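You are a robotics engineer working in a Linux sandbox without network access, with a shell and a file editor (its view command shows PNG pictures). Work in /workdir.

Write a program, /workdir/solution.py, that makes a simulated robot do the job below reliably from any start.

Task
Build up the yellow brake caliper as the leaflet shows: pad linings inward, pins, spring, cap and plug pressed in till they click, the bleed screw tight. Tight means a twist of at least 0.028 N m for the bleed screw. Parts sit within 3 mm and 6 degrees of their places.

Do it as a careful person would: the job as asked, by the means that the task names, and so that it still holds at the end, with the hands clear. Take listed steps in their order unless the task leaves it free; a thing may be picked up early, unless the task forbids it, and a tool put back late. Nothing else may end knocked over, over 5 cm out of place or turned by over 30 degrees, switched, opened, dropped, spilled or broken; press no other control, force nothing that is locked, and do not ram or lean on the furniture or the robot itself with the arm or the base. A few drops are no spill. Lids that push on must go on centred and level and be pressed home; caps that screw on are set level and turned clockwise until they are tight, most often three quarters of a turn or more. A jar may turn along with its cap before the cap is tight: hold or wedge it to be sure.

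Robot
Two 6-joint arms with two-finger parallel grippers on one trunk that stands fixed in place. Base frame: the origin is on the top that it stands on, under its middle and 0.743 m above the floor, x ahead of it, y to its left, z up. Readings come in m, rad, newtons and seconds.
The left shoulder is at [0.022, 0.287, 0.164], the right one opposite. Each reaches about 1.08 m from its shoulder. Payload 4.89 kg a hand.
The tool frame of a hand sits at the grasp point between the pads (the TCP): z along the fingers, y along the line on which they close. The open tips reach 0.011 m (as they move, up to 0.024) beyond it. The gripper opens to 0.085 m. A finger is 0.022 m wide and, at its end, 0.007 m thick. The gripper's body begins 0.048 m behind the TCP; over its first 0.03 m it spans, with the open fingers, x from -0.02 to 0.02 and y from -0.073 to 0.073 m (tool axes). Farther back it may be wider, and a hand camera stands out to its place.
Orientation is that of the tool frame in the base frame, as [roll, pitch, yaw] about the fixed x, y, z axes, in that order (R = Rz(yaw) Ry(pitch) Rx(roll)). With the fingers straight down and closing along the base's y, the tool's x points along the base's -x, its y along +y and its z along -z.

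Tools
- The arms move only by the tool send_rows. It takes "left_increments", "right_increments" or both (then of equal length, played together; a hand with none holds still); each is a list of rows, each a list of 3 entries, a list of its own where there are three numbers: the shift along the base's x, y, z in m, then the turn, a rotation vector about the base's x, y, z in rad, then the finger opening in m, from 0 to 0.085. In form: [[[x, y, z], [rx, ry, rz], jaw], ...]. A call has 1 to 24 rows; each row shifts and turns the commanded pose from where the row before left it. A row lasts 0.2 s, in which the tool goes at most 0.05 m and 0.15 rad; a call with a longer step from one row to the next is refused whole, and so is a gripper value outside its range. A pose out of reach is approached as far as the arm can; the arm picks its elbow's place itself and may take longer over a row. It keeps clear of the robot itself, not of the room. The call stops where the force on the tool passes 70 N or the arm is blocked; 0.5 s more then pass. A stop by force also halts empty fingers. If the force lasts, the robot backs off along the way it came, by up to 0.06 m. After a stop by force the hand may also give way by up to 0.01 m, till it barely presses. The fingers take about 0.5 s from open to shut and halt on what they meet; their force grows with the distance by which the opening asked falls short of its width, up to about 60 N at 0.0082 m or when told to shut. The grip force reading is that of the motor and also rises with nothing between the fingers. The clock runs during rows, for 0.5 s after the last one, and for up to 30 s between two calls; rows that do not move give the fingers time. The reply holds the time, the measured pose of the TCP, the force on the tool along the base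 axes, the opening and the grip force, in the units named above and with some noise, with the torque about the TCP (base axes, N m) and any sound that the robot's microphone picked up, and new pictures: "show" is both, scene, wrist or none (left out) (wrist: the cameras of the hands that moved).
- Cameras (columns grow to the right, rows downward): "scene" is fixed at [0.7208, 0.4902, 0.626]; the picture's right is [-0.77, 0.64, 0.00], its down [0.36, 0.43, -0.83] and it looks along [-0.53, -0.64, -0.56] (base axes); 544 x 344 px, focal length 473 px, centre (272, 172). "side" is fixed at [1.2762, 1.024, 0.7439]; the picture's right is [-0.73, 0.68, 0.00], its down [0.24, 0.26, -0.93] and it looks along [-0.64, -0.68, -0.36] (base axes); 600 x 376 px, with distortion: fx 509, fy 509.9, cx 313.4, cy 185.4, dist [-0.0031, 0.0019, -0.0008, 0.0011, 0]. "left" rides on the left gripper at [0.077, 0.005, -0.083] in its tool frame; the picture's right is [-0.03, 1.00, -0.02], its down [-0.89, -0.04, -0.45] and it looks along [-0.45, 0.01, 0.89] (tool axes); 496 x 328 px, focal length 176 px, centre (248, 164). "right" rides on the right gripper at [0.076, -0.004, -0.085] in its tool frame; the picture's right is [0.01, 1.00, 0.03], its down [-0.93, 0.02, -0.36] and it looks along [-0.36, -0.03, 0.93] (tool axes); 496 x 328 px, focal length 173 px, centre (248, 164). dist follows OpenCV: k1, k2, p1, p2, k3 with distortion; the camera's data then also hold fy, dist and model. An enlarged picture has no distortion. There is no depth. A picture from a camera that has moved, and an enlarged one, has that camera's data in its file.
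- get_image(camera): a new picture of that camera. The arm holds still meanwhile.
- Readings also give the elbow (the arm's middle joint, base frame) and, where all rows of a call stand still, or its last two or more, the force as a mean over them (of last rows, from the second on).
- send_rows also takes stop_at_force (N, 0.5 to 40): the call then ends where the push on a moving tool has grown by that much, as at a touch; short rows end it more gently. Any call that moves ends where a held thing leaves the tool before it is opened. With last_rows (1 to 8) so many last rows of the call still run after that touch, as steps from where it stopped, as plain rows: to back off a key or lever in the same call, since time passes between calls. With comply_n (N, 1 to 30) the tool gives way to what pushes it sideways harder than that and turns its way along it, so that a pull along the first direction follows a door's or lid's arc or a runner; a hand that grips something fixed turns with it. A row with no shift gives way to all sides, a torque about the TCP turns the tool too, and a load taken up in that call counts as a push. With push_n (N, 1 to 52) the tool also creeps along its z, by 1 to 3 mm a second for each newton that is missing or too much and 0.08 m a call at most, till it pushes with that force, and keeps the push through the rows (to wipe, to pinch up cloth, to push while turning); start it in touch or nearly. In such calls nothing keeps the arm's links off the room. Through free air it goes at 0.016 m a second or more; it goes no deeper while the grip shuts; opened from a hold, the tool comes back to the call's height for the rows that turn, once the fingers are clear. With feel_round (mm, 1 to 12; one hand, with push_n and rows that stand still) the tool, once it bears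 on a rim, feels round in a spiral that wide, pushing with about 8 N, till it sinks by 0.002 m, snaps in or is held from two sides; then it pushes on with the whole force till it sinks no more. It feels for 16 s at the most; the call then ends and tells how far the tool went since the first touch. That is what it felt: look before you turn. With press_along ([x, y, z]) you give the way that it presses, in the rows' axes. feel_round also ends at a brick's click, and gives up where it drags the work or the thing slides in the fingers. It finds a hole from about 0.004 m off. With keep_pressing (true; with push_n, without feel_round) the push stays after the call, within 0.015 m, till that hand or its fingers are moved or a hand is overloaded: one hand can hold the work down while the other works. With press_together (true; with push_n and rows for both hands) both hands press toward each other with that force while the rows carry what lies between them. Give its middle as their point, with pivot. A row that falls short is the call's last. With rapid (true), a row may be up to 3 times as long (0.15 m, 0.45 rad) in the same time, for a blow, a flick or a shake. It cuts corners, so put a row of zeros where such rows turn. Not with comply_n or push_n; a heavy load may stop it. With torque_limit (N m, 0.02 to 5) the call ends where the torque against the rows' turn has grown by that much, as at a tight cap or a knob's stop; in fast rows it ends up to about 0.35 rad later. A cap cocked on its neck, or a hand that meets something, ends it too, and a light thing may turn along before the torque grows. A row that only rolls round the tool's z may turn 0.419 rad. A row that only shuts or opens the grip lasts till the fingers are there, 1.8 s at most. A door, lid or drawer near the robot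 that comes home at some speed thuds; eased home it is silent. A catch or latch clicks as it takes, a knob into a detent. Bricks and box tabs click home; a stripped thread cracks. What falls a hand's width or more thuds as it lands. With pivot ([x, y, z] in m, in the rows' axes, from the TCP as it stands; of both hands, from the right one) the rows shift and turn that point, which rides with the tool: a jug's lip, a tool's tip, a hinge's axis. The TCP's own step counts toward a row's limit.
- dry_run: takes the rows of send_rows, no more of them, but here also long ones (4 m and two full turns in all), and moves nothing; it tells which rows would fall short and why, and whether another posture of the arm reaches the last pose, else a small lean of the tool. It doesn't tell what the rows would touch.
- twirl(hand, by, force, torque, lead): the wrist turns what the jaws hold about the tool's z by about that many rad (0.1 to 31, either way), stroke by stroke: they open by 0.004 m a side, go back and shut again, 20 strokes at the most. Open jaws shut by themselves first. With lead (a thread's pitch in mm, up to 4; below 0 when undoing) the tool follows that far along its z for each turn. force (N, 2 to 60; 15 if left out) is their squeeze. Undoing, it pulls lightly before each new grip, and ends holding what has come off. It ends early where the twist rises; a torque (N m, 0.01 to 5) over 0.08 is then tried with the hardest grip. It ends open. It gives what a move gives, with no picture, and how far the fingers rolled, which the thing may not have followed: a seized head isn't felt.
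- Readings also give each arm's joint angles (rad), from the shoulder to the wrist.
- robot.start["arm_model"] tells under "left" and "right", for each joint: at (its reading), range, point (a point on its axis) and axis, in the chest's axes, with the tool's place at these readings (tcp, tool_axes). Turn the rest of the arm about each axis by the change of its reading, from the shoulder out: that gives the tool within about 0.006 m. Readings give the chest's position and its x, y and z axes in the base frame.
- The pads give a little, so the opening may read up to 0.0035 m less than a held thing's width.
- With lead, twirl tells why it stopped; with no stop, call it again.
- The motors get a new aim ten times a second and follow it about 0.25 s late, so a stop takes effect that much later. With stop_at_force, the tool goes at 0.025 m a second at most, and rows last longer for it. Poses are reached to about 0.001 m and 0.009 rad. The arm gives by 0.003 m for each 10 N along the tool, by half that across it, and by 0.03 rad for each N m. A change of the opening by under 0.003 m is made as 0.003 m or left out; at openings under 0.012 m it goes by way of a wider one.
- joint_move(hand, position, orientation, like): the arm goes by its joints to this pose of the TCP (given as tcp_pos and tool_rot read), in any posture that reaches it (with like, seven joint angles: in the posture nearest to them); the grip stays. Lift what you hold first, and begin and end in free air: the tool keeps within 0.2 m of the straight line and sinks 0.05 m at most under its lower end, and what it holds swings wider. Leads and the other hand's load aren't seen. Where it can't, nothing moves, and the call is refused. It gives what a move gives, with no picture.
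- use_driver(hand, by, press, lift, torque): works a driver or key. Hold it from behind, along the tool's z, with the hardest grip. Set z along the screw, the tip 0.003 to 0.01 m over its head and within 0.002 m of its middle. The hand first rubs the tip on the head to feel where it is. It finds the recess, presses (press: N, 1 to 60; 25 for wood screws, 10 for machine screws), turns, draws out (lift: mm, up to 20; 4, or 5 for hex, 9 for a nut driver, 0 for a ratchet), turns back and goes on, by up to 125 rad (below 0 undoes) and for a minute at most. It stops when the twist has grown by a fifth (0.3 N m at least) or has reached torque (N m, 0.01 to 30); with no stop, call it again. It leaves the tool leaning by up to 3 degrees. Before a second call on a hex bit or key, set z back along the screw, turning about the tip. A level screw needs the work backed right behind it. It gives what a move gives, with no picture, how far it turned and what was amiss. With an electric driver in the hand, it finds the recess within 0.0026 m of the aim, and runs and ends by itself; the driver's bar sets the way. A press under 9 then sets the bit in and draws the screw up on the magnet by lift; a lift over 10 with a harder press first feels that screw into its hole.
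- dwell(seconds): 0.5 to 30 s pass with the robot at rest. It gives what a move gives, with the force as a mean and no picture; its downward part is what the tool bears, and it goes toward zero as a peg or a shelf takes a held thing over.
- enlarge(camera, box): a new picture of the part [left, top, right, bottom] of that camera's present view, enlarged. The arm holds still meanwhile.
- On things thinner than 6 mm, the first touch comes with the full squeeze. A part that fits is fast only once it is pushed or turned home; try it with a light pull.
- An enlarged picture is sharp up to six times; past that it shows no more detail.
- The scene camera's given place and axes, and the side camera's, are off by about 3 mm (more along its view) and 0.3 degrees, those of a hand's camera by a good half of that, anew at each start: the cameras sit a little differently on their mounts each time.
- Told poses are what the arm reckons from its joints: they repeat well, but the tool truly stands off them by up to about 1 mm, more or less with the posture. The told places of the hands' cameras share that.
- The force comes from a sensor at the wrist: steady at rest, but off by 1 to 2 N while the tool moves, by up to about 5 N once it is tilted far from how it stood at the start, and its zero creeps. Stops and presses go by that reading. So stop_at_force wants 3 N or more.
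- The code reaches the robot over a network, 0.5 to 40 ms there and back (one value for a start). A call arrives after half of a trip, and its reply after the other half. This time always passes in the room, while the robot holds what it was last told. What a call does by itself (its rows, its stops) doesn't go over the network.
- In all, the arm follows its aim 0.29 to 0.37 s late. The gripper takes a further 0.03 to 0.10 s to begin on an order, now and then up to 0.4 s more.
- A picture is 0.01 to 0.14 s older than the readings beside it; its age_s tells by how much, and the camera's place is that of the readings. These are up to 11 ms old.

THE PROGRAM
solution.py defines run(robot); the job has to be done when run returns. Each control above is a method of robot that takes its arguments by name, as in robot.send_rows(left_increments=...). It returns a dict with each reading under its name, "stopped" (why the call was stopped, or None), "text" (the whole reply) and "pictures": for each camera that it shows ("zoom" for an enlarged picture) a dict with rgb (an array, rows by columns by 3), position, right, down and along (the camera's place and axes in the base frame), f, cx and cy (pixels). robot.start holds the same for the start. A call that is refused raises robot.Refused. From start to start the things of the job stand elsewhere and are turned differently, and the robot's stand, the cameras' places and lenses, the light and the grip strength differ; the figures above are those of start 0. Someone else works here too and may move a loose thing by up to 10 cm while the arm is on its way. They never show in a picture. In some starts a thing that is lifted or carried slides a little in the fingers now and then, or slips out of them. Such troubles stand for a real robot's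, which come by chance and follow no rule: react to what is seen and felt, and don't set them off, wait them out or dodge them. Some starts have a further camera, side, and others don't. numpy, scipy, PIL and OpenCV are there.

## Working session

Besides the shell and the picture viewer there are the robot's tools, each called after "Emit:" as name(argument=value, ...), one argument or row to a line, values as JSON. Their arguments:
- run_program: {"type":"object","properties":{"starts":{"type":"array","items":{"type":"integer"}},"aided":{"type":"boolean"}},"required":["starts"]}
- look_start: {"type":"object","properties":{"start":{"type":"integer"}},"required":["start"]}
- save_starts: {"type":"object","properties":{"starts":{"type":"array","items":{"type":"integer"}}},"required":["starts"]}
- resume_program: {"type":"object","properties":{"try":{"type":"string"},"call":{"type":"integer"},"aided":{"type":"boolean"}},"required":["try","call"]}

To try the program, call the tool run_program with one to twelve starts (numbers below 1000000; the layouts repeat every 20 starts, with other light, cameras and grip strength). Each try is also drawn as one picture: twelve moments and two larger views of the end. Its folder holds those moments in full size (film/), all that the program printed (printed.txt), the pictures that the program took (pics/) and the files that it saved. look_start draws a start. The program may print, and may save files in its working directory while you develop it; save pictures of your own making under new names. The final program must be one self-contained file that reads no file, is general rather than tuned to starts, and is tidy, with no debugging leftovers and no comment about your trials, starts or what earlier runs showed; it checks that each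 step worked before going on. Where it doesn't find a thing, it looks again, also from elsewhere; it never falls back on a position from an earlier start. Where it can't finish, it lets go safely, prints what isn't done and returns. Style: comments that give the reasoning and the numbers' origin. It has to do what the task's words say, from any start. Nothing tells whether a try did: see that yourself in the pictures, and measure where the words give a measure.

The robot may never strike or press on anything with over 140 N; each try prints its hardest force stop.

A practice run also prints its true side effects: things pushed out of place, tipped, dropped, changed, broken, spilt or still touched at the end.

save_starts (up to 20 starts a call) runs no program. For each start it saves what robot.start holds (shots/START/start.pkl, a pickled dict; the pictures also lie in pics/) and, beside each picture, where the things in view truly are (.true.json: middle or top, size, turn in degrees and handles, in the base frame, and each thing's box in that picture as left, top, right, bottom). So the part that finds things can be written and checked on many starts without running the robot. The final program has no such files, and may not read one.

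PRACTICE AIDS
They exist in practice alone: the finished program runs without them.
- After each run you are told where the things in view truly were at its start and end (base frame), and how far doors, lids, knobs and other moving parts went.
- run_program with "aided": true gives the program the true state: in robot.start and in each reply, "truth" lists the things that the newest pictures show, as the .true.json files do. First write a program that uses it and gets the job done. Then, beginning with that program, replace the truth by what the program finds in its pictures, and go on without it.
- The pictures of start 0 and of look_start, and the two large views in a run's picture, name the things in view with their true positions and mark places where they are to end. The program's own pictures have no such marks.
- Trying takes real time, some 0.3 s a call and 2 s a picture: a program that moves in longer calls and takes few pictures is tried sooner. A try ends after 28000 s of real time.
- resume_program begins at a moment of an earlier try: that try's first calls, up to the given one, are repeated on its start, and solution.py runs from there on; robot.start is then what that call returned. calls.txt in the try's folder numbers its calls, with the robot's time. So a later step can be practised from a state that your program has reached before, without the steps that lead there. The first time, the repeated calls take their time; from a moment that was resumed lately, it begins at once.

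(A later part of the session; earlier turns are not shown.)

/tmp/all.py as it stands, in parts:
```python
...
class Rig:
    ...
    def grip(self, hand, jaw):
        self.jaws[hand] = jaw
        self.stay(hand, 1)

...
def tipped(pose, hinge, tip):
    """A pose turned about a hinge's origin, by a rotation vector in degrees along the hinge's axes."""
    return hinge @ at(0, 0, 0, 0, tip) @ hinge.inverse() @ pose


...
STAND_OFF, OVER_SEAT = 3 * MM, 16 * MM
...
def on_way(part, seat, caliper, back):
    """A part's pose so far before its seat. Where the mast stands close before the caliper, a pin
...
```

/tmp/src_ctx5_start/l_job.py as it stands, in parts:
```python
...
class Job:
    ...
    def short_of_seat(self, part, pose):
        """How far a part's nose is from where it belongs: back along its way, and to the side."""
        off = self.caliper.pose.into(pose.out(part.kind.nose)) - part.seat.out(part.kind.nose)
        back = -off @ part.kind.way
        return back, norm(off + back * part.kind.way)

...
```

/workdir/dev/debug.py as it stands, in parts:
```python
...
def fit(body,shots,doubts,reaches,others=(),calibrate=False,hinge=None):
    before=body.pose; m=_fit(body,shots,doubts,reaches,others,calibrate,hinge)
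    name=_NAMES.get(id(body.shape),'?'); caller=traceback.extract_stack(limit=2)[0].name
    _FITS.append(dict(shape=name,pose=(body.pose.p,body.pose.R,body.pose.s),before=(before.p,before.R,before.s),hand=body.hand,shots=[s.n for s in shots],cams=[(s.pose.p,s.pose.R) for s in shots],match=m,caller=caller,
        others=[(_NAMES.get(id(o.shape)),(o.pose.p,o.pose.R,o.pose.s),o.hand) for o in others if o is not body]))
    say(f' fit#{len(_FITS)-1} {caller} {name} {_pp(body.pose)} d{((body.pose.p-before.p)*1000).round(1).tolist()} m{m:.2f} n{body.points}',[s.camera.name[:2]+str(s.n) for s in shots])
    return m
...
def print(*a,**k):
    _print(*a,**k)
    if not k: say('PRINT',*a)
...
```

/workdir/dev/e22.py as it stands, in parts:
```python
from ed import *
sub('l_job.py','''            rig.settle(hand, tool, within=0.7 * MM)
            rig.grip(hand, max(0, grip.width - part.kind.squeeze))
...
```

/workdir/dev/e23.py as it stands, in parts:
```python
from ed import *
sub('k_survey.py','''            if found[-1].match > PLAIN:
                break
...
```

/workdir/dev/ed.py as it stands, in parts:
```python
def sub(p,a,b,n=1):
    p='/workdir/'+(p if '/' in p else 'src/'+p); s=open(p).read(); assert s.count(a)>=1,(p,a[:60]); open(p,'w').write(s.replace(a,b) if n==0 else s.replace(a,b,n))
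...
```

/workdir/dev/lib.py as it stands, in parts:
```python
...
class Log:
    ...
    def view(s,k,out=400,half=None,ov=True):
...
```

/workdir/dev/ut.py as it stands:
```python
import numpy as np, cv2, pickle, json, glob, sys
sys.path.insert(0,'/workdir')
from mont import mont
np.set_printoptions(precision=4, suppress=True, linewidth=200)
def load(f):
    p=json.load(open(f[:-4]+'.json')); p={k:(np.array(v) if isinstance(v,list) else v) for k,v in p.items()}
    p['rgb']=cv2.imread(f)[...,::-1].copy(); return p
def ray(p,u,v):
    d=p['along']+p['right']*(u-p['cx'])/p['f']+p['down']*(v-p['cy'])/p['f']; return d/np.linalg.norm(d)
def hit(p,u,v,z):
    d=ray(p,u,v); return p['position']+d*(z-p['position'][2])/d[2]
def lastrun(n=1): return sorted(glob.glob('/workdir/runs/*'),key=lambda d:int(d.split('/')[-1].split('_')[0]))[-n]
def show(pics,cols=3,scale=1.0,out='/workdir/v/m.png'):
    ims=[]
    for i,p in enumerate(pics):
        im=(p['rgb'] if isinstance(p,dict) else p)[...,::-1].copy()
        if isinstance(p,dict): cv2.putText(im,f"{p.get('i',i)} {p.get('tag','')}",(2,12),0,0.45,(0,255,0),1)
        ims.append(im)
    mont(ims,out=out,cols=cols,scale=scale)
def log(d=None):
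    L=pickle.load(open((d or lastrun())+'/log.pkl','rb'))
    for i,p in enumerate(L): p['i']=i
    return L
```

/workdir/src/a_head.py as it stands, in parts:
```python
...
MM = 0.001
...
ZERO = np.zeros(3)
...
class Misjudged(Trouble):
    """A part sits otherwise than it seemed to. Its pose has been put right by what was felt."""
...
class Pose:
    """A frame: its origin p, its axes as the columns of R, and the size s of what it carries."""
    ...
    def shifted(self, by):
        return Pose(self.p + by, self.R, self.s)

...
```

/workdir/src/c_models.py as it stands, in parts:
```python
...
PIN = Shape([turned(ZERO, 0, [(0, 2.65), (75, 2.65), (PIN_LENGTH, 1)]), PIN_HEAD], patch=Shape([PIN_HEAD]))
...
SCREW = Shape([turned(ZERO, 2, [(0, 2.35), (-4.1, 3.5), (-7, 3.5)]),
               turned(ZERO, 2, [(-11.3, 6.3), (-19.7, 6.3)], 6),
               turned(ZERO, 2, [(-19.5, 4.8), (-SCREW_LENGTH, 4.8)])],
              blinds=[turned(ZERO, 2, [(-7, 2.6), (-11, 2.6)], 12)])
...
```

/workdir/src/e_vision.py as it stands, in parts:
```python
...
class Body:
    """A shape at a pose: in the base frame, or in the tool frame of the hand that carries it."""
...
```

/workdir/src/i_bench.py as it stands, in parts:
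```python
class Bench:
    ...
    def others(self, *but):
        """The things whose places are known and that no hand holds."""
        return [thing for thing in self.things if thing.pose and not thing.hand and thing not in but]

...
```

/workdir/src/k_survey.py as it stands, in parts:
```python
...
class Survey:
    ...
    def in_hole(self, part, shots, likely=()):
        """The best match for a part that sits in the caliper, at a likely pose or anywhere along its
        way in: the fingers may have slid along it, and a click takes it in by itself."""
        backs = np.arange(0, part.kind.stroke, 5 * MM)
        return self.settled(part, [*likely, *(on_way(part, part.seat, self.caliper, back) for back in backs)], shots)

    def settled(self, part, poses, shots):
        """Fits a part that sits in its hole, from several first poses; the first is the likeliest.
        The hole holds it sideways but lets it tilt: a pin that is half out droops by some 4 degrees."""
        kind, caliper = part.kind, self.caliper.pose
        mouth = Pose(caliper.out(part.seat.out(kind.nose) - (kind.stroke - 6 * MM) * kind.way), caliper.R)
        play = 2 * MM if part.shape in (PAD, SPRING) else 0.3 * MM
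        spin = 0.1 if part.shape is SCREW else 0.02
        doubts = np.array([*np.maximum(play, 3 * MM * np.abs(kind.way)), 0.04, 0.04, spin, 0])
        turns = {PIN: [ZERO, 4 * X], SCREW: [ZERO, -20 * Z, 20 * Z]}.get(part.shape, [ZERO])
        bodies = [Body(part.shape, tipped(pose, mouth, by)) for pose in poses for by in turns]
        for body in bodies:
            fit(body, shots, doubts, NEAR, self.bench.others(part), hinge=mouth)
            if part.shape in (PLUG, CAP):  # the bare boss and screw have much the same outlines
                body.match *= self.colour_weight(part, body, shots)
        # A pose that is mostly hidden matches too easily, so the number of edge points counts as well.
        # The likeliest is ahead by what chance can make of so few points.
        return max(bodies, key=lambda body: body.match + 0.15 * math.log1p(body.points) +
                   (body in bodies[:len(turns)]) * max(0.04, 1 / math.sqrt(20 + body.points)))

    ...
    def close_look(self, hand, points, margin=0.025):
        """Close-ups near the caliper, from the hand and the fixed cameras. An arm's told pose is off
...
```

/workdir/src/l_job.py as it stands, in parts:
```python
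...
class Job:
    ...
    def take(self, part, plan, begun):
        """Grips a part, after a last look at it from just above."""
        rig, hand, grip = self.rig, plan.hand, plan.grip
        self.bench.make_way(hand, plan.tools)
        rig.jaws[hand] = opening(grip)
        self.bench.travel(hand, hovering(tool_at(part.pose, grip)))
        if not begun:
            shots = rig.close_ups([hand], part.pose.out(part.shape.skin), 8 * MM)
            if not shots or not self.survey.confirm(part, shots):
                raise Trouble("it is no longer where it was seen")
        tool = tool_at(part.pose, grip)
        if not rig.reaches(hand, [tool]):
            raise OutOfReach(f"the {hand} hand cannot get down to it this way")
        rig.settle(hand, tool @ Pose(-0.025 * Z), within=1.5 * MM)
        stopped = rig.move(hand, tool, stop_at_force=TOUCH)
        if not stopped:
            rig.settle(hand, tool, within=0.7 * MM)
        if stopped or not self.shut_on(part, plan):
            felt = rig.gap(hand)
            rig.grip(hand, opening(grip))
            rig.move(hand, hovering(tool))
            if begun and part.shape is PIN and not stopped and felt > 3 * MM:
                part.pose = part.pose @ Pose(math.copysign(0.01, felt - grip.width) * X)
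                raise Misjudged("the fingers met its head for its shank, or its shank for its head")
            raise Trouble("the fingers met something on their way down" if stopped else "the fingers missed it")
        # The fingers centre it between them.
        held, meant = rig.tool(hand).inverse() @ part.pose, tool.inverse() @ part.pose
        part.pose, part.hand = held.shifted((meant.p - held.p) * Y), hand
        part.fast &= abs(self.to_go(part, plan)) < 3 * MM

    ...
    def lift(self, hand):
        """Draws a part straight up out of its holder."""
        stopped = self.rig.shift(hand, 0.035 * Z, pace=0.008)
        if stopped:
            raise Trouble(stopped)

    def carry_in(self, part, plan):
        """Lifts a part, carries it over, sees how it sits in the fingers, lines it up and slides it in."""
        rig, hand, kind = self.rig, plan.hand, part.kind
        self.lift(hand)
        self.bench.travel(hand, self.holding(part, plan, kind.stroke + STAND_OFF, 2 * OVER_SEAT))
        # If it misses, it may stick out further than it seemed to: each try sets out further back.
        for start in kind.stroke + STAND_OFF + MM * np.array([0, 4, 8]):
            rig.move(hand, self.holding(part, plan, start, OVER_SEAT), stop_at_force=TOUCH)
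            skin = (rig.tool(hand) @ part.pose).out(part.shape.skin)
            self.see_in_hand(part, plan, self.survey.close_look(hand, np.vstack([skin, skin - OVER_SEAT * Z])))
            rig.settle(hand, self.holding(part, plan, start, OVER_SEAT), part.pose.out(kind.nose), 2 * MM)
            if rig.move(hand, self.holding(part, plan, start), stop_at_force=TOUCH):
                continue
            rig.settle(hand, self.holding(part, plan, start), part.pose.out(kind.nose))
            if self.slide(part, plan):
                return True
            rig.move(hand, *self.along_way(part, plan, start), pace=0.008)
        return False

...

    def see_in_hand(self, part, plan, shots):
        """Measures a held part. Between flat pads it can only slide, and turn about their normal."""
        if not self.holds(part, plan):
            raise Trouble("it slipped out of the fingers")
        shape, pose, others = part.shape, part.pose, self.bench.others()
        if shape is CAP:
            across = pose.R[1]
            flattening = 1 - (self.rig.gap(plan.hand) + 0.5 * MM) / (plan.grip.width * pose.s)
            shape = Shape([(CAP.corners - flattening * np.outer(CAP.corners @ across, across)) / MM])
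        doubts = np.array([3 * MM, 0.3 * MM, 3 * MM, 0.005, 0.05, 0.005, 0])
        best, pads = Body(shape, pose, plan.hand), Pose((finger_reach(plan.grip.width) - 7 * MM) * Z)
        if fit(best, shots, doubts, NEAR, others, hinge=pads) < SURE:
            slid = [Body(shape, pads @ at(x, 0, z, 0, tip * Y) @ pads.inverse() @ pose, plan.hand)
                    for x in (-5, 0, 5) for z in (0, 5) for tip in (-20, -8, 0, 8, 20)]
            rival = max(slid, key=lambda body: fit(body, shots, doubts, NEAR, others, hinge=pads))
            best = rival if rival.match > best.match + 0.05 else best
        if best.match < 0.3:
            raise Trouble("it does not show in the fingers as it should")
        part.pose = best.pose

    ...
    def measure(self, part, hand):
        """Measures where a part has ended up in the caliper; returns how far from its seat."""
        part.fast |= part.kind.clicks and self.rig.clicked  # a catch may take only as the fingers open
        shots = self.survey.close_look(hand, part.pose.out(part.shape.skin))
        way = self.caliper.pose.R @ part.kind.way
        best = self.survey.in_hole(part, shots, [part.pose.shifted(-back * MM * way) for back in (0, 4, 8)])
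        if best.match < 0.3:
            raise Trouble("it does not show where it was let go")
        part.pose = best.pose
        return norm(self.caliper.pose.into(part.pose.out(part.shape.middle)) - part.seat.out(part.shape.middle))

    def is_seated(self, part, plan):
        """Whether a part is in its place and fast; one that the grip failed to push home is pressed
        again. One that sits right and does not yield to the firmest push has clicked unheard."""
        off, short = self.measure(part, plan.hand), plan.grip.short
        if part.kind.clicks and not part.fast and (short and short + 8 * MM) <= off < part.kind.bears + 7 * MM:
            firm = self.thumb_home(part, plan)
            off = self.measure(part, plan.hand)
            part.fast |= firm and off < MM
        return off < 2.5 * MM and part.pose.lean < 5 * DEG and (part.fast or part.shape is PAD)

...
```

```bash
cd /workdir && cp dev/final051.txt solution.py; for s in 246 239 253; do echo == $s; grep "PLAN.* pin\|MEASURE.* pin\|PRINT.* pin\|snap\|shut_on.*gap [0-9]\.[0-9] " runs/054_start$s/trace.txt | sed -e 's/\[\[.*//' -e "s/{'stop_at_force'[^}]*}//" -e "s/{.*'heard'/ heard/" -e 's/F \[[^]]*\]//' -e 's/lean [0-9]* cost [0-9.]*//' | awk '/PLAN first/{c=1} c' | cut -c1-80 | head -62; done
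```

```text
== 246
 124.8 PLAN first pin left    short 0.054 
 138.2 shut_on grip l 1  [229.5, -233.8, 42.8]  gap 5.6 30.2 
 158.1 MEASURE first pin  [  0.7 -53.3  -5.8] 5.3
 158.1 PLAN first pin left begun   short 0.032 
 167.9 shut_on grip l 1  [57.0, -27.6, 105.8]  gap 5.6 29.9 
 184.1 MEASURE first pin  [  0.2 -32.3  -0.8] 1.1
 184.1 PLAN first pin left begun   short 0.009 
 194.7 shut_on grip l 1  [56.2, -27.1, 109.5]  gap 9.6 20.4 
 195.6 shut_on grip l 1  [56.2, -27.2, 109.5]  gap 9.6 21.1 
 212.3 MEASURE first pin  [  0.1 -12.4  -1.2] 1.5
 212.3 PLAN first pin left begun   short 0.000 
 221.2 shut_on grip l 1  [68.2, -27.5, 107.8]  gap 9.6 21.1 
 222.1 shut_on grip l 1  [68.2, -27.5, 107.8]  gap 9.6 21.8 
 238.4 MEASURE first pin  [ -0.2 -11.8  -0.1] 0.1
 249.1 thumb_home press l 1  [69.4, -28.0, 108.8]  gap 0.0 21.5  heard: 'snap'}
 254.6 MEASURE first pin fast [ -0.  -11.2  -1.2] 4.1
 254.6 PLAN first pin left begun   short 0.000 
 263.4 shut_on grip l 1  [69.7, -27.3, 107.8]  gap 6.0 0.0 
 265.7 PRINT first pin: the fingers met its head for its shank, or its shank for
 265.7 PLAN first pin left begun   short 0.000 
 271.5 shut_on grip l 1  [58.9, -26.9, 107.2]  gap 6.0 0.1 
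 273.7 PRINT first pin: the fingers met its head for its shank, or its shank for
 273.7 PLAN first pin right begun   short 0.009 
 306.8 shut_on grip r 1  [56.3, -27.1, 107.1]  gap 5.3 0.2 
 309.1 PRINT first pin: the fingers met its head for its shank, or its shank for
 309.1 PLAN first pin right begun   short 0.017 
 315.1 shut_on grip r 1  [53.9, -27.5, 106.9]  gap 6.7 0.0 
 317.1 PRINT first pin: the fingers met its head for its shank, or its shank for
 317.1 PLAN first pin right begun   short 0.032 
 323.0 shut_on grip r 1  [59.8, -27.1, 106.7]  gap 0.0 25.4 
 325.2 PRINT first pin: the fingers missed it
 332.5 PLAN first pin right begun   short 0.000 
 344.6 shut_on grip r 1  [80.0, -27.1, 108.9]  gap 9.6 21.0 
 345.5 shut_on grip r 1  [80.0, -27.1, 108.9]  gap 9.6 20.4 
 351.1 MEASURE first pin fast [-0.3 -0.5 -0.5] 3.8
 351.1 PLAN second pin left    short 0.049 
 370.9 shut_on grip l 1  [230.1, -283.3, 43.8]  gap 5.6 30.3 
 388.1 MEASURE second pin  [  0.7 -48.3  -5.7] 5.8
 388.1 PLAN second pin left begun   short 0.000 
 397.6 shut_on grip l 1  [32.2, -75.5, 103.3]  gap 9.6 21.2 
 398.5 shut_on grip l 1  [32.2, -75.5, 103.3]  gap 9.6 20.7 
 418.3 MEASURE second pin  [ -0.2 -38.8  -1.5] 1.8
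 443.9 thumb_home press l 1  [74.0, -75.6, 111.5]  gap 0.0 22.1  heard: 'snap'}
 449.4 MEASURE second pin fast [ 0.2 -2.9 -1. ] 4.9
 449.4 PLAN second pin right begun   short 0.000 
 464.4 shut_on grip r 1  [76.1, -75.8, 107.5]  gap 9.6 21.8 
 465.3 shut_on grip r 1  [76.1, -75.8, 107.5]  gap 9.6 22.5 
 479.7 MEASURE second pin  [-0.1 -1.2 -1.8] 1.6
 502.1 MEASURE second pin  [-0.2 -1.5 -1.8] 1.9
 502.1 PLAN second pin right begun   short 0.000 
 510.0 shut_on grip r 1  [79.2, -74.4, 107.6]  gap 9.6 20.9 
 511.0 shut_on grip r 1  [79.2, -74.4, 107.6]  gap 9.6 21.2 
 526.3 MEASURE second pin  [-0.2 -1.4 -0.8] 4.2
 547.9 MEASURE second pin  [-0.2 -0.7 -0.7] 3.6
 547.9 PLAN second pin right begun   short 0.000 
 555.7 shut_on grip r 1  [78.4, -74.9, 108.0]  gap 9.6 20.9 
 556.6 shut_on grip r 1  [78.4, -74.9, 108.0]  gap 9.6 21.4 
 572.6 MEASURE second pin  [ 0.  -1.7 -1.5] 2.1
 594.8 MEASURE second pin  [-0.1 -1.2 -1.2] 0.4
 594.8 PLAN second pin right begun   short 0.000 
 602.8 shut_on grip r 1  [79.7, -74.6, 107.6]  gap 9.6 20.6 
 603.7 shut_on grip r 1  [79.7, -74.6, 107.6]  gap 9.6 21.9 
== 239
 122.4 PLAN first pin left    short 0.047 
 155.0 shut_on grip l 1  [87.1, -184.8, 45.0]  gap 5.2 67.4 
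 219.5 PRINT first pin: it snags on its way in
 221.5 PLAN first pin left    short 0.052 
 230.2 shut_on grip l 1  [94.2, -190.3, 44.7]  gap 5.2 68.1 
 311.9 PRINT first pin: it snags on its way in
 314.1 PLAN first pin left    short 0.047 
 320.9 shut_on grip l 1  [89.7, -187.9, 44.8]  gap 5.2 68.1 
 366.9 MEASURE first pin  [ -0.1 -48.1  -4.8] 1.1
 366.9 PLAN first pin right begun   short 0.000 
 381.7 shut_on grip r 1  [47.3, 64.3, 104.7]  gap 8.9 50.4 
 382.5 shut_on grip r 1  [47.3, 64.3, 104.7]  gap 8.9 50.1 
 389.5 attempt press r 1  [92.3, 58.1, 107.5]  gap 8.9 49.9  heard: 'snap'}
 393.2 MEASURE first pin fast [-0.  -2.5 -2.7] 3.2
 393.2 PLAN first pin right begun   short 0.000 
 401.2 shut_on grip r 1  [89.4, 58.6, 104.4]  gap 8.9 53.3 
 402.0 shut_on grip r 1  [89.4, 58.6, 104.4]  gap 8.9 53.7 
 406.5 MEASURE first pin fast [ 0.1 -1.8 -3.3] 1.1
 406.5 PLAN first pin right begun   short 0.000 
 414.3 shut_on grip r 1  [90.4, 58.1, 104.5]  gap 8.9 52.8 
 415.1 shut_on grip r 1  [90.4, 58.1, 104.5]  gap 8.9 53.6 
 420.2 MEASURE first pin fast [ 0.3 -2.1 -3.3] 3.1
 420.2 PLAN first pin right begun   short 0.000 
 427.1 shut_on grip r 1  [89.7, 58.5, 104.0]  gap 9.2 53.7 
 428.0 shut_on grip r 1  [89.7, 58.5, 104.0]  gap 9.2 53.1 
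 433.0 MEASURE first pin fast [ 0.1 -2.1 -3.6] 3.5
 433.0 PLAN first pin right begun   short 0.000 
 441.6 shut_on grip r 1  [89.9, 58.0, 103.7]  gap 8.9 53.8 
 442.4 shut_on grip r 1  [89.9, 58.0, 103.7]  gap 8.9 53.9 
 447.9 MEASURE first pin fast [ 0.6 -2.3 -3.6] 1.3
 447.9 PLAN first pin right begun   short 0.000 
 455.0 shut_on grip r 1  [90.7, 57.9, 104.8]  gap 8.9 53.8 
 455.8 shut_on grip r 1  [90.7, 57.9, 104.8]  gap 8.9 53.4 
 460.4 MEASURE first pin fast [ 0.6 -2.3 -3.7] 1.3
 460.4 PLAN first pin right begun   short 0.000 
 467.3 shut_on grip r 1  [90.5, 58.0, 105.0]  gap 8.9 53.5 
 468.1 shut_on grip r 1  [90.5, 58.0, 105.0]  gap 8.9 53.5 
 474.0 MEASURE first pin fast [ 0.3 -2.  -4. ] 1.1
 474.0 PLAN first pin right begun   short 0.000 
 481.0 shut_on grip r 1  [90.6, 58.6, 105.0]  gap 8.9 53.7 
 481.8 shut_on grip r 1  [90.6, 58.6, 105.0]  gap 8.9 53.1 
 486.9 MEASURE first pin fast [ 0.  -1.9 -4.2] 0.8
 486.9 PLAN first pin right begun   short 0.000 
 496.3 shut_on grip r 1  [90.3, 58.7, 104.3]  gap 8.9 53.6 
 497.1 shut_on grip r 1  [90.3, 58.7, 104.4]  gap 8.9 53.9 
 501.7 MEASURE first pin fast [ 0.2 -2.2 -4.1] 1.0
 501.7 PRINT Stopped: the first pin could not be put in. Not fitted: first pin, 
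== 253
 132.7 PLAN first pin left    short 0.014 
 166.2 shut_on grip l 1  [100.8, -136.0, 38.4]  gap 9.2 39.1 
 167.1 shut_on grip l 1  [100.8, -136.0, 38.4]  gap 9.2 39.1 
 191.3 MEASURE first pin  [ -0.3 -15.3  -1.6] 0.4
 191.3 PLAN first pin left begun   short 0.000 
 199.6 shut_on grip l 1  [74.6, 82.8, 102.3]  gap 9.2 40.7 
 200.5 shut_on grip l 1  [74.6, 82.9, 102.3]  gap 9.2 40.0 
 204.9 attempt press l 1  [87.1, 82.1, 102.7]  gap 9.2 40.4  heard: 'snap'}
 208.4 MEASURE first pin fast [ 0.1 -1.9 -1.4] 0.8
 208.4 PLAN first pin left begun   short 0.000 
 216.1 shut_on grip l 1  [87.9, 81.9, 103.3]  gap 9.2 40.3 
 217.0 shut_on grip l 1  [87.9, 81.9, 103.3]  gap 9.2 40.0 
 222.0 MEASURE first pin fast [-0.2 -1.9 -1.8] 2.1
 222.0 PLAN second pin left    short 0.049 
 234.6 PRINT second pin: the fingers met something on their way down
 238.4 PLAN second pin left    short 0.049 
 246.9 PRINT second pin: the fingers met something on their way down
 250.7 PLAN second pin left    short 0.054 
 262.9 shut_on grip l 1  [103.6, -196.8, 39.2]  gap 5.1 54.3 
 284.4 MEASURE second pin  [ -0.1 -53.4  -7.2] 5.6
 284.4 PLAN second pin right begun   short 0.018 
 299.1 shut_on grip r 1  [52.0, 38.8, 98.4]  gap 9.2 39.7 
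 300.0 shut_on grip r 1  [52.0, 38.8, 98.4]  gap 9.2 39.4 
 311.9 MEASURE second pin  [ -0.3 -20.4  -0.7] 2.4
 311.9 PLAN second pin right begun   short 0.000 
 320.8 shut_on grip r 1  [67.7, 38.1, 104.1]  gap 9.2 40.2 
 321.7 shut_on grip r 1  [67.7, 38.1, 104.1]  gap 9.2 40.1 
 324.5 attempt slide r 5  [86.5, 36.1, 104.3]  gap 9.2 39.3  heard: 'snap'}
 328.9 MEASURE second pin fast [-0.1 -1.  -1. ] 0.3
 374.3 attempt press l 1  [139.7, 54.9, 121.0]  gap 17.3 56.6  heard: 'snap'}
 625.4 attempt press l 1  [186.5, 106.3, 120.5]  gap 12.2 56.8  heard: 'snap'}
 641.0 shut_on grip l 1  [40.6, -198.3, 38.1]  gap 9.5 23.4 
 656.2 attempt press l 1  [181.0, -6.5, 129.8]  gap 12.9 39.3  heard: 'snap'}
```

```bash
cd /workdir && T=runs/054_start239/trace.txt; awk '$1>150 && $1<367' $T | grep "see_in_hand\|close_look CALIPER.*'le\|carry_in slide\|slide stay\|is_threaded\|PRINT\|feel_round" | sed -e "s/{'stop_at_force': \([0-9.]*\)}/\1/" -e "s/{'stopped.*/STOP/" -e "s/{'push_n[^}]*}/FEEL/" -e 's/ gap [0-9. ]*//' -e 's/ s0\.9[0-9]*//' -e 's/fit#//' | cut -c1-125 | awk 'NR<=24 || NR>=52'; cd dev; cat > t60.py <<'E'
from lib import *
L=Log('054_start239')
K=[k for k,f in enumerate(L.F) if f['caller']=='see_in_hand' and f['shape']=='PIN']
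show(sum([L.view(k,420,0.07)[:2] for k in (K[0],K[-1])],[]),4)
E
python t60.py
```

```text
 162.9  119 close_look CALIPER [140.2, 30.7, -2.1] [-0.2, 0.0, -96.3] d[-0.2, 0.7, -0.0] m0.59 n692 ['le53']
 162.9  120 see_in_hand PIN [-34.0, -0.1, 17.1] [180.0, 0.4, 0.2] d[-0.2, -0.1, 0.5] m0.47 n138 ['le53']
 174.8 carry_in slide l 8 13.0 [90.1, 58.9, 116.6] F [-4.4, 0.7, 3.0]
 175.6 is_threaded ease l 1  [90.0, 58.9, 116.5] F [-1.2, 0.5, -0.8]
 176.4 slide is_threaded l 1  [90.4, 64.4, 116.4] F [-0.3, 0.3, -1.0]
 177.3 slide is_threaded l 1  [89.9, 59.0, 116.5] F [-1.4, 0.6, -0.6]
 180.7  151 close_look CALIPER [140.3, 30.6, -2.2] [-0.2, 0.0, -96.3] d[0.1, -0.2, -0.0] m0.55 n826 ['le54']
 180.7  153 see_in_hand PIN [-37.0, -0.3, 19.4] [180.0, -6.9, 0.1] d[-1.6, -0.2, 0.1] m0.57 n205 ['le54', 'sc55']
 187.0 carry_in slide l 8 13.0 [90.0, 58.7, 116.6] F [-7.2, -0.8, 1.3]
 187.8 is_threaded ease l 1  [89.9, 58.7, 116.5] F [-2.1, -0.1, -0.8]
 188.6 slide is_threaded l 1  [90.5, 63.9, 116.2] F [-1.1, 0.3, -0.8]
 189.4 slide is_threaded l 1  [89.8, 58.5, 116.7] F [-2.8, 1.2, 0.1]
 192.9  154 close_look CALIPER [140.2, 30.6, -2.2] [-0.2, 0.0, -96.3] d[-0.1, 0.0, -0.0] m0.52 n688 ['le56']
 192.9  156 see_in_hand PIN [-37.8, -0.3, 20.9] [180.0, -5.3, 0.2] d[-0.8, 0.0, 1.5] m0.55 n211 ['le56', 'sc57']
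 201.9 carry_in slide l 9 13.0 [90.9, 58.5, 117.0] F [-6.5, 0.0, 0.7]
 202.7 is_threaded ease l 1  [90.9, 58.5, 117.0] F [-4.0, -0.6, -0.3]
 203.5 slide is_threaded l 1  [91.1, 62.6, 117.0] F [-4.5, -0.5, 0.6]
 204.3 slide is_threaded l 1  [91.0, 59.0, 117.1] F [-4.3, 2.6, 0.2]
 219.5 PRINT first pin: it snags on its way in
 238.1  164 close_look CALIPER [140.4, 30.8, -2.2] [-0.2, 0.0, -96.2] d[0.2, 0.3, -0.0] m0.64 n688 ['le61']
 238.1  165 see_in_hand PIN [-38.6, 0.0, 16.4] [-179.9, 0.3, 0.4] d[0.1, 0.0, 0.3] m0.45 n123 ['le61']
 241.9  196 close_look CALIPER [140.6, 30.8, -2.2] [-0.2, 0.0, -96.2] d[0.2, -0.0, -0.0] m0.69 n631 ['le62']
 241.9  198 see_in_hand PIN [-42.4, 0.5, 18.9] [-179.8, 6.7, 0.4] d[1.4, 0.3, -1.2] m0.46 n189 ['le62', 'si63']
 253.4 carry_in slide l 7 13.0 [68.6, 62.6, 104.7] F [-0.7, 1.2, 0.1]STOP
```

View /workdir/v/m.png

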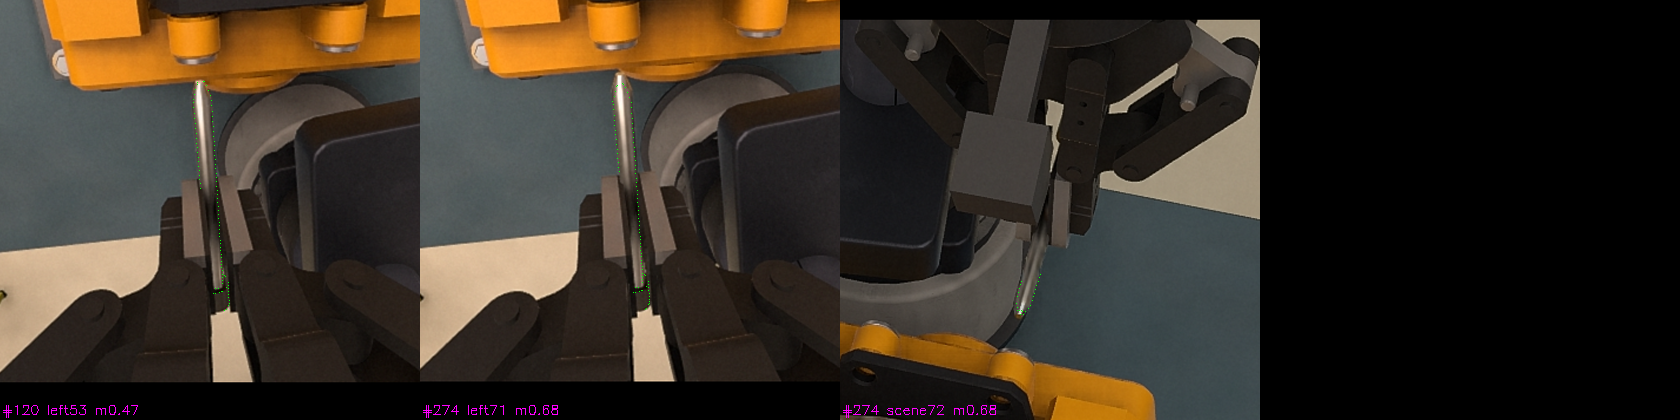

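```bash
cd /workdir/dev && python - <<'E'
from ed import *
sub('l_job.py','''        rig, hand, kind = self.rig, plan.hand, part.kind
        self.lift(hand)
''','''        rig, hand, kind, gripped = self.rig, plan.hand, part.kind, part.pose
        self.lift(hand)
''')
sub('l_job.py','''        # If it misses, it may stick out further than it seemed to: each try sets out further back.
        for start in kind.stroke + STAND_OFF + MM * np.array([0, 4, 8]):
''','''        # If it misses, it may stick out further than it seemed to: each try sets out further back.
        # It may also have slid unseen, or only seemed to: the tries differ in what they believe.
        for further, lead in ((0, 0.15), (4 * MM, 0.05), (8 * MM, 0.3)):
            start = kind.stroke + STAND_OFF + further
''')
sub('l_job.py','''            self.see_in_hand(part, plan, self.survey.close_look(hand, np.vstack([skin, skin - OVER_SEAT * Z])))
''','''            shots = self.survey.close_look(hand, np.vstack([skin, skin - OVER_SEAT * Z]))
            self.see_in_hand(part, plan, shots, gripped, lead)
''')
sub('l_job.py','''    def see_in_hand(self, part, plan, shots):
        """Measures a held part. Between flat pads it can only slide, and turn about their normal."""
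''','''    def see_in_hand(self, part, plan, shots, pose, lead):
        """Measures a part that was gripped at a pose. Between flat pads it can only slide, and turn
        about their normal; a pose far from the first one has to match better by the lead."""
''')
sub('l_job.py','shape, pose, others = part.shape, part.pose, self.bench.others()','shape, others = part.shape, self.bench.others()')
sub('l_job.py','rival.match > best.match + 0.05','rival.match > best.match + lead')
sub('l_job.py','''            if begun and part.shape is PIN and not stopped and felt > 3 * MM:
                part.pose = part.pose @ Pose(math.copysign(0.01, felt - grip.width) * X)
                raise Misjudged("the fingers met its head for its shank, or its shank for its head")
''','''            if begun and part.shape is PIN and not stopped and felt > grip.width + 2 * MM:
                part.pose = part.pose @ Pose(10 * MM * X)
                raise Misjudged("the fingers met its head for its shank, so it is further in")
''')
sub('l_job.py','''        way = self.caliper.pose.R @ part.kind.way
        best = self.survey.in_hole(part, shots, [part.pose.shifted(-back * MM * way) for back in (0, 4, 8)])
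''','''        way, likely = self.caliper.pose.R @ part.kind.way, part.pose
        if part.shape is PIN:  # its holes set it straight, and its catch draws it home
            back = 0 if part.fast else max(0, short_of_seat(part, part.pose, self.caliper)[0])
            likely = on_way(part, part.seat, self.caliper, back)
        best = self.survey.in_hole(part, shots, [likely.shifted(-more * MM * way) for more in (0, 4, 8)])
''')
sub('k_survey.py','''        The hole holds it sideways but lets it tilt: a pin that is half out droops by some 4 degrees."""
''','''        The hole holds it sideways but lets it tilt: a pin that is half out droops by some 4 degrees,
        till its point is in the far pad."""
''')
sub('k_survey.py','''        doubts = np.array([*np.maximum(play, 3 * MM * np.abs(kind.way)), 0.04, 0.04, spin, 0])
        turns = {PIN: [ZERO, 4 * X], SCREW: [ZERO, -20 * Z, 20 * Z]}.get(part.shape, [ZERO])
        bodies = [Body(part.shape, tipped(pose, mouth, by)) for pose in poses for by in turns]
        for body in bodies:
            fit(''','''        turns, bodies = {PIN: [ZERO, 4 * X], SCREW: [ZERO, -20 * Z, 20 * Z]}.get(part.shape, [ZERO]), []
        for pose, by in itertools.product(poses, turns):
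            loose = 0.2 if part.shape is PIN and short_of_seat(part, pose, self.caliper)[0] < 18 * MM else 1
            doubts = np.array([*np.maximum(play, 3 * MM * np.abs(kind.way)), 0.04 * loose, 0.04 * loose, spin, 0])
            body = Body(part.shape, tipped(pose, mouth, loose * by))
            bodies.append(body)
            fit(''')
sub('l_job.py','firm and off < MM','firm and off < 1.5 * MM')
E
cd ..; grep -n "WASHER_Y\|PIN_LENGTH" src/c_models.py | head -3; ./mk.sh debug.py; python dev/lint.py; awk 'length>120' src/*.py; python - <<'E'
import glob,re
R=[]
for f in glob.glob('/workdir/runs/04[3569]*/trace.txt')+glob.glob('/workdir/runs/053*/trace.txt'):
    for m in re.finditer(r'MEASURE (\w+ pin|spring|inlet plug|dust cap)  \[(.*?)\]',open(f).read()):
        v=[float(x) for x in m[2].split()]; d=sum(x*x for x in v)**.5
        if d<8: R.append((m[1][-4:],round(d,1)))
print(sorted(R))
E
```

```text
6:PIN_X, PIN_Z, WASHER_Y = 22.95, 95.15, -40.05
25:            turned(washer, 1, [(-38.4, 6.8), (WASHER_Y, 6.8)]),
32:                  (circle((side * PIN_X, WASHER_Y, PIN_Z), 1, 4.25), -Y)]
2403 solution.py
undefined []
unused [] []
[(' cap', 1.4), (' cap', 1.4), (' cap', 1.5), (' cap', 1.5), (' cap', 1.5), (' cap', 1.5), (' cap', 1.5), (' pin', 1.1), (' pin', 4.0)]
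```

```bash
cd /workdir && sed -i 's/firm and off < 1.5 \* MM/firm and off < MM/' src/l_job.py && ./mk.sh debug.py
```

```text
2403 solution.py
```

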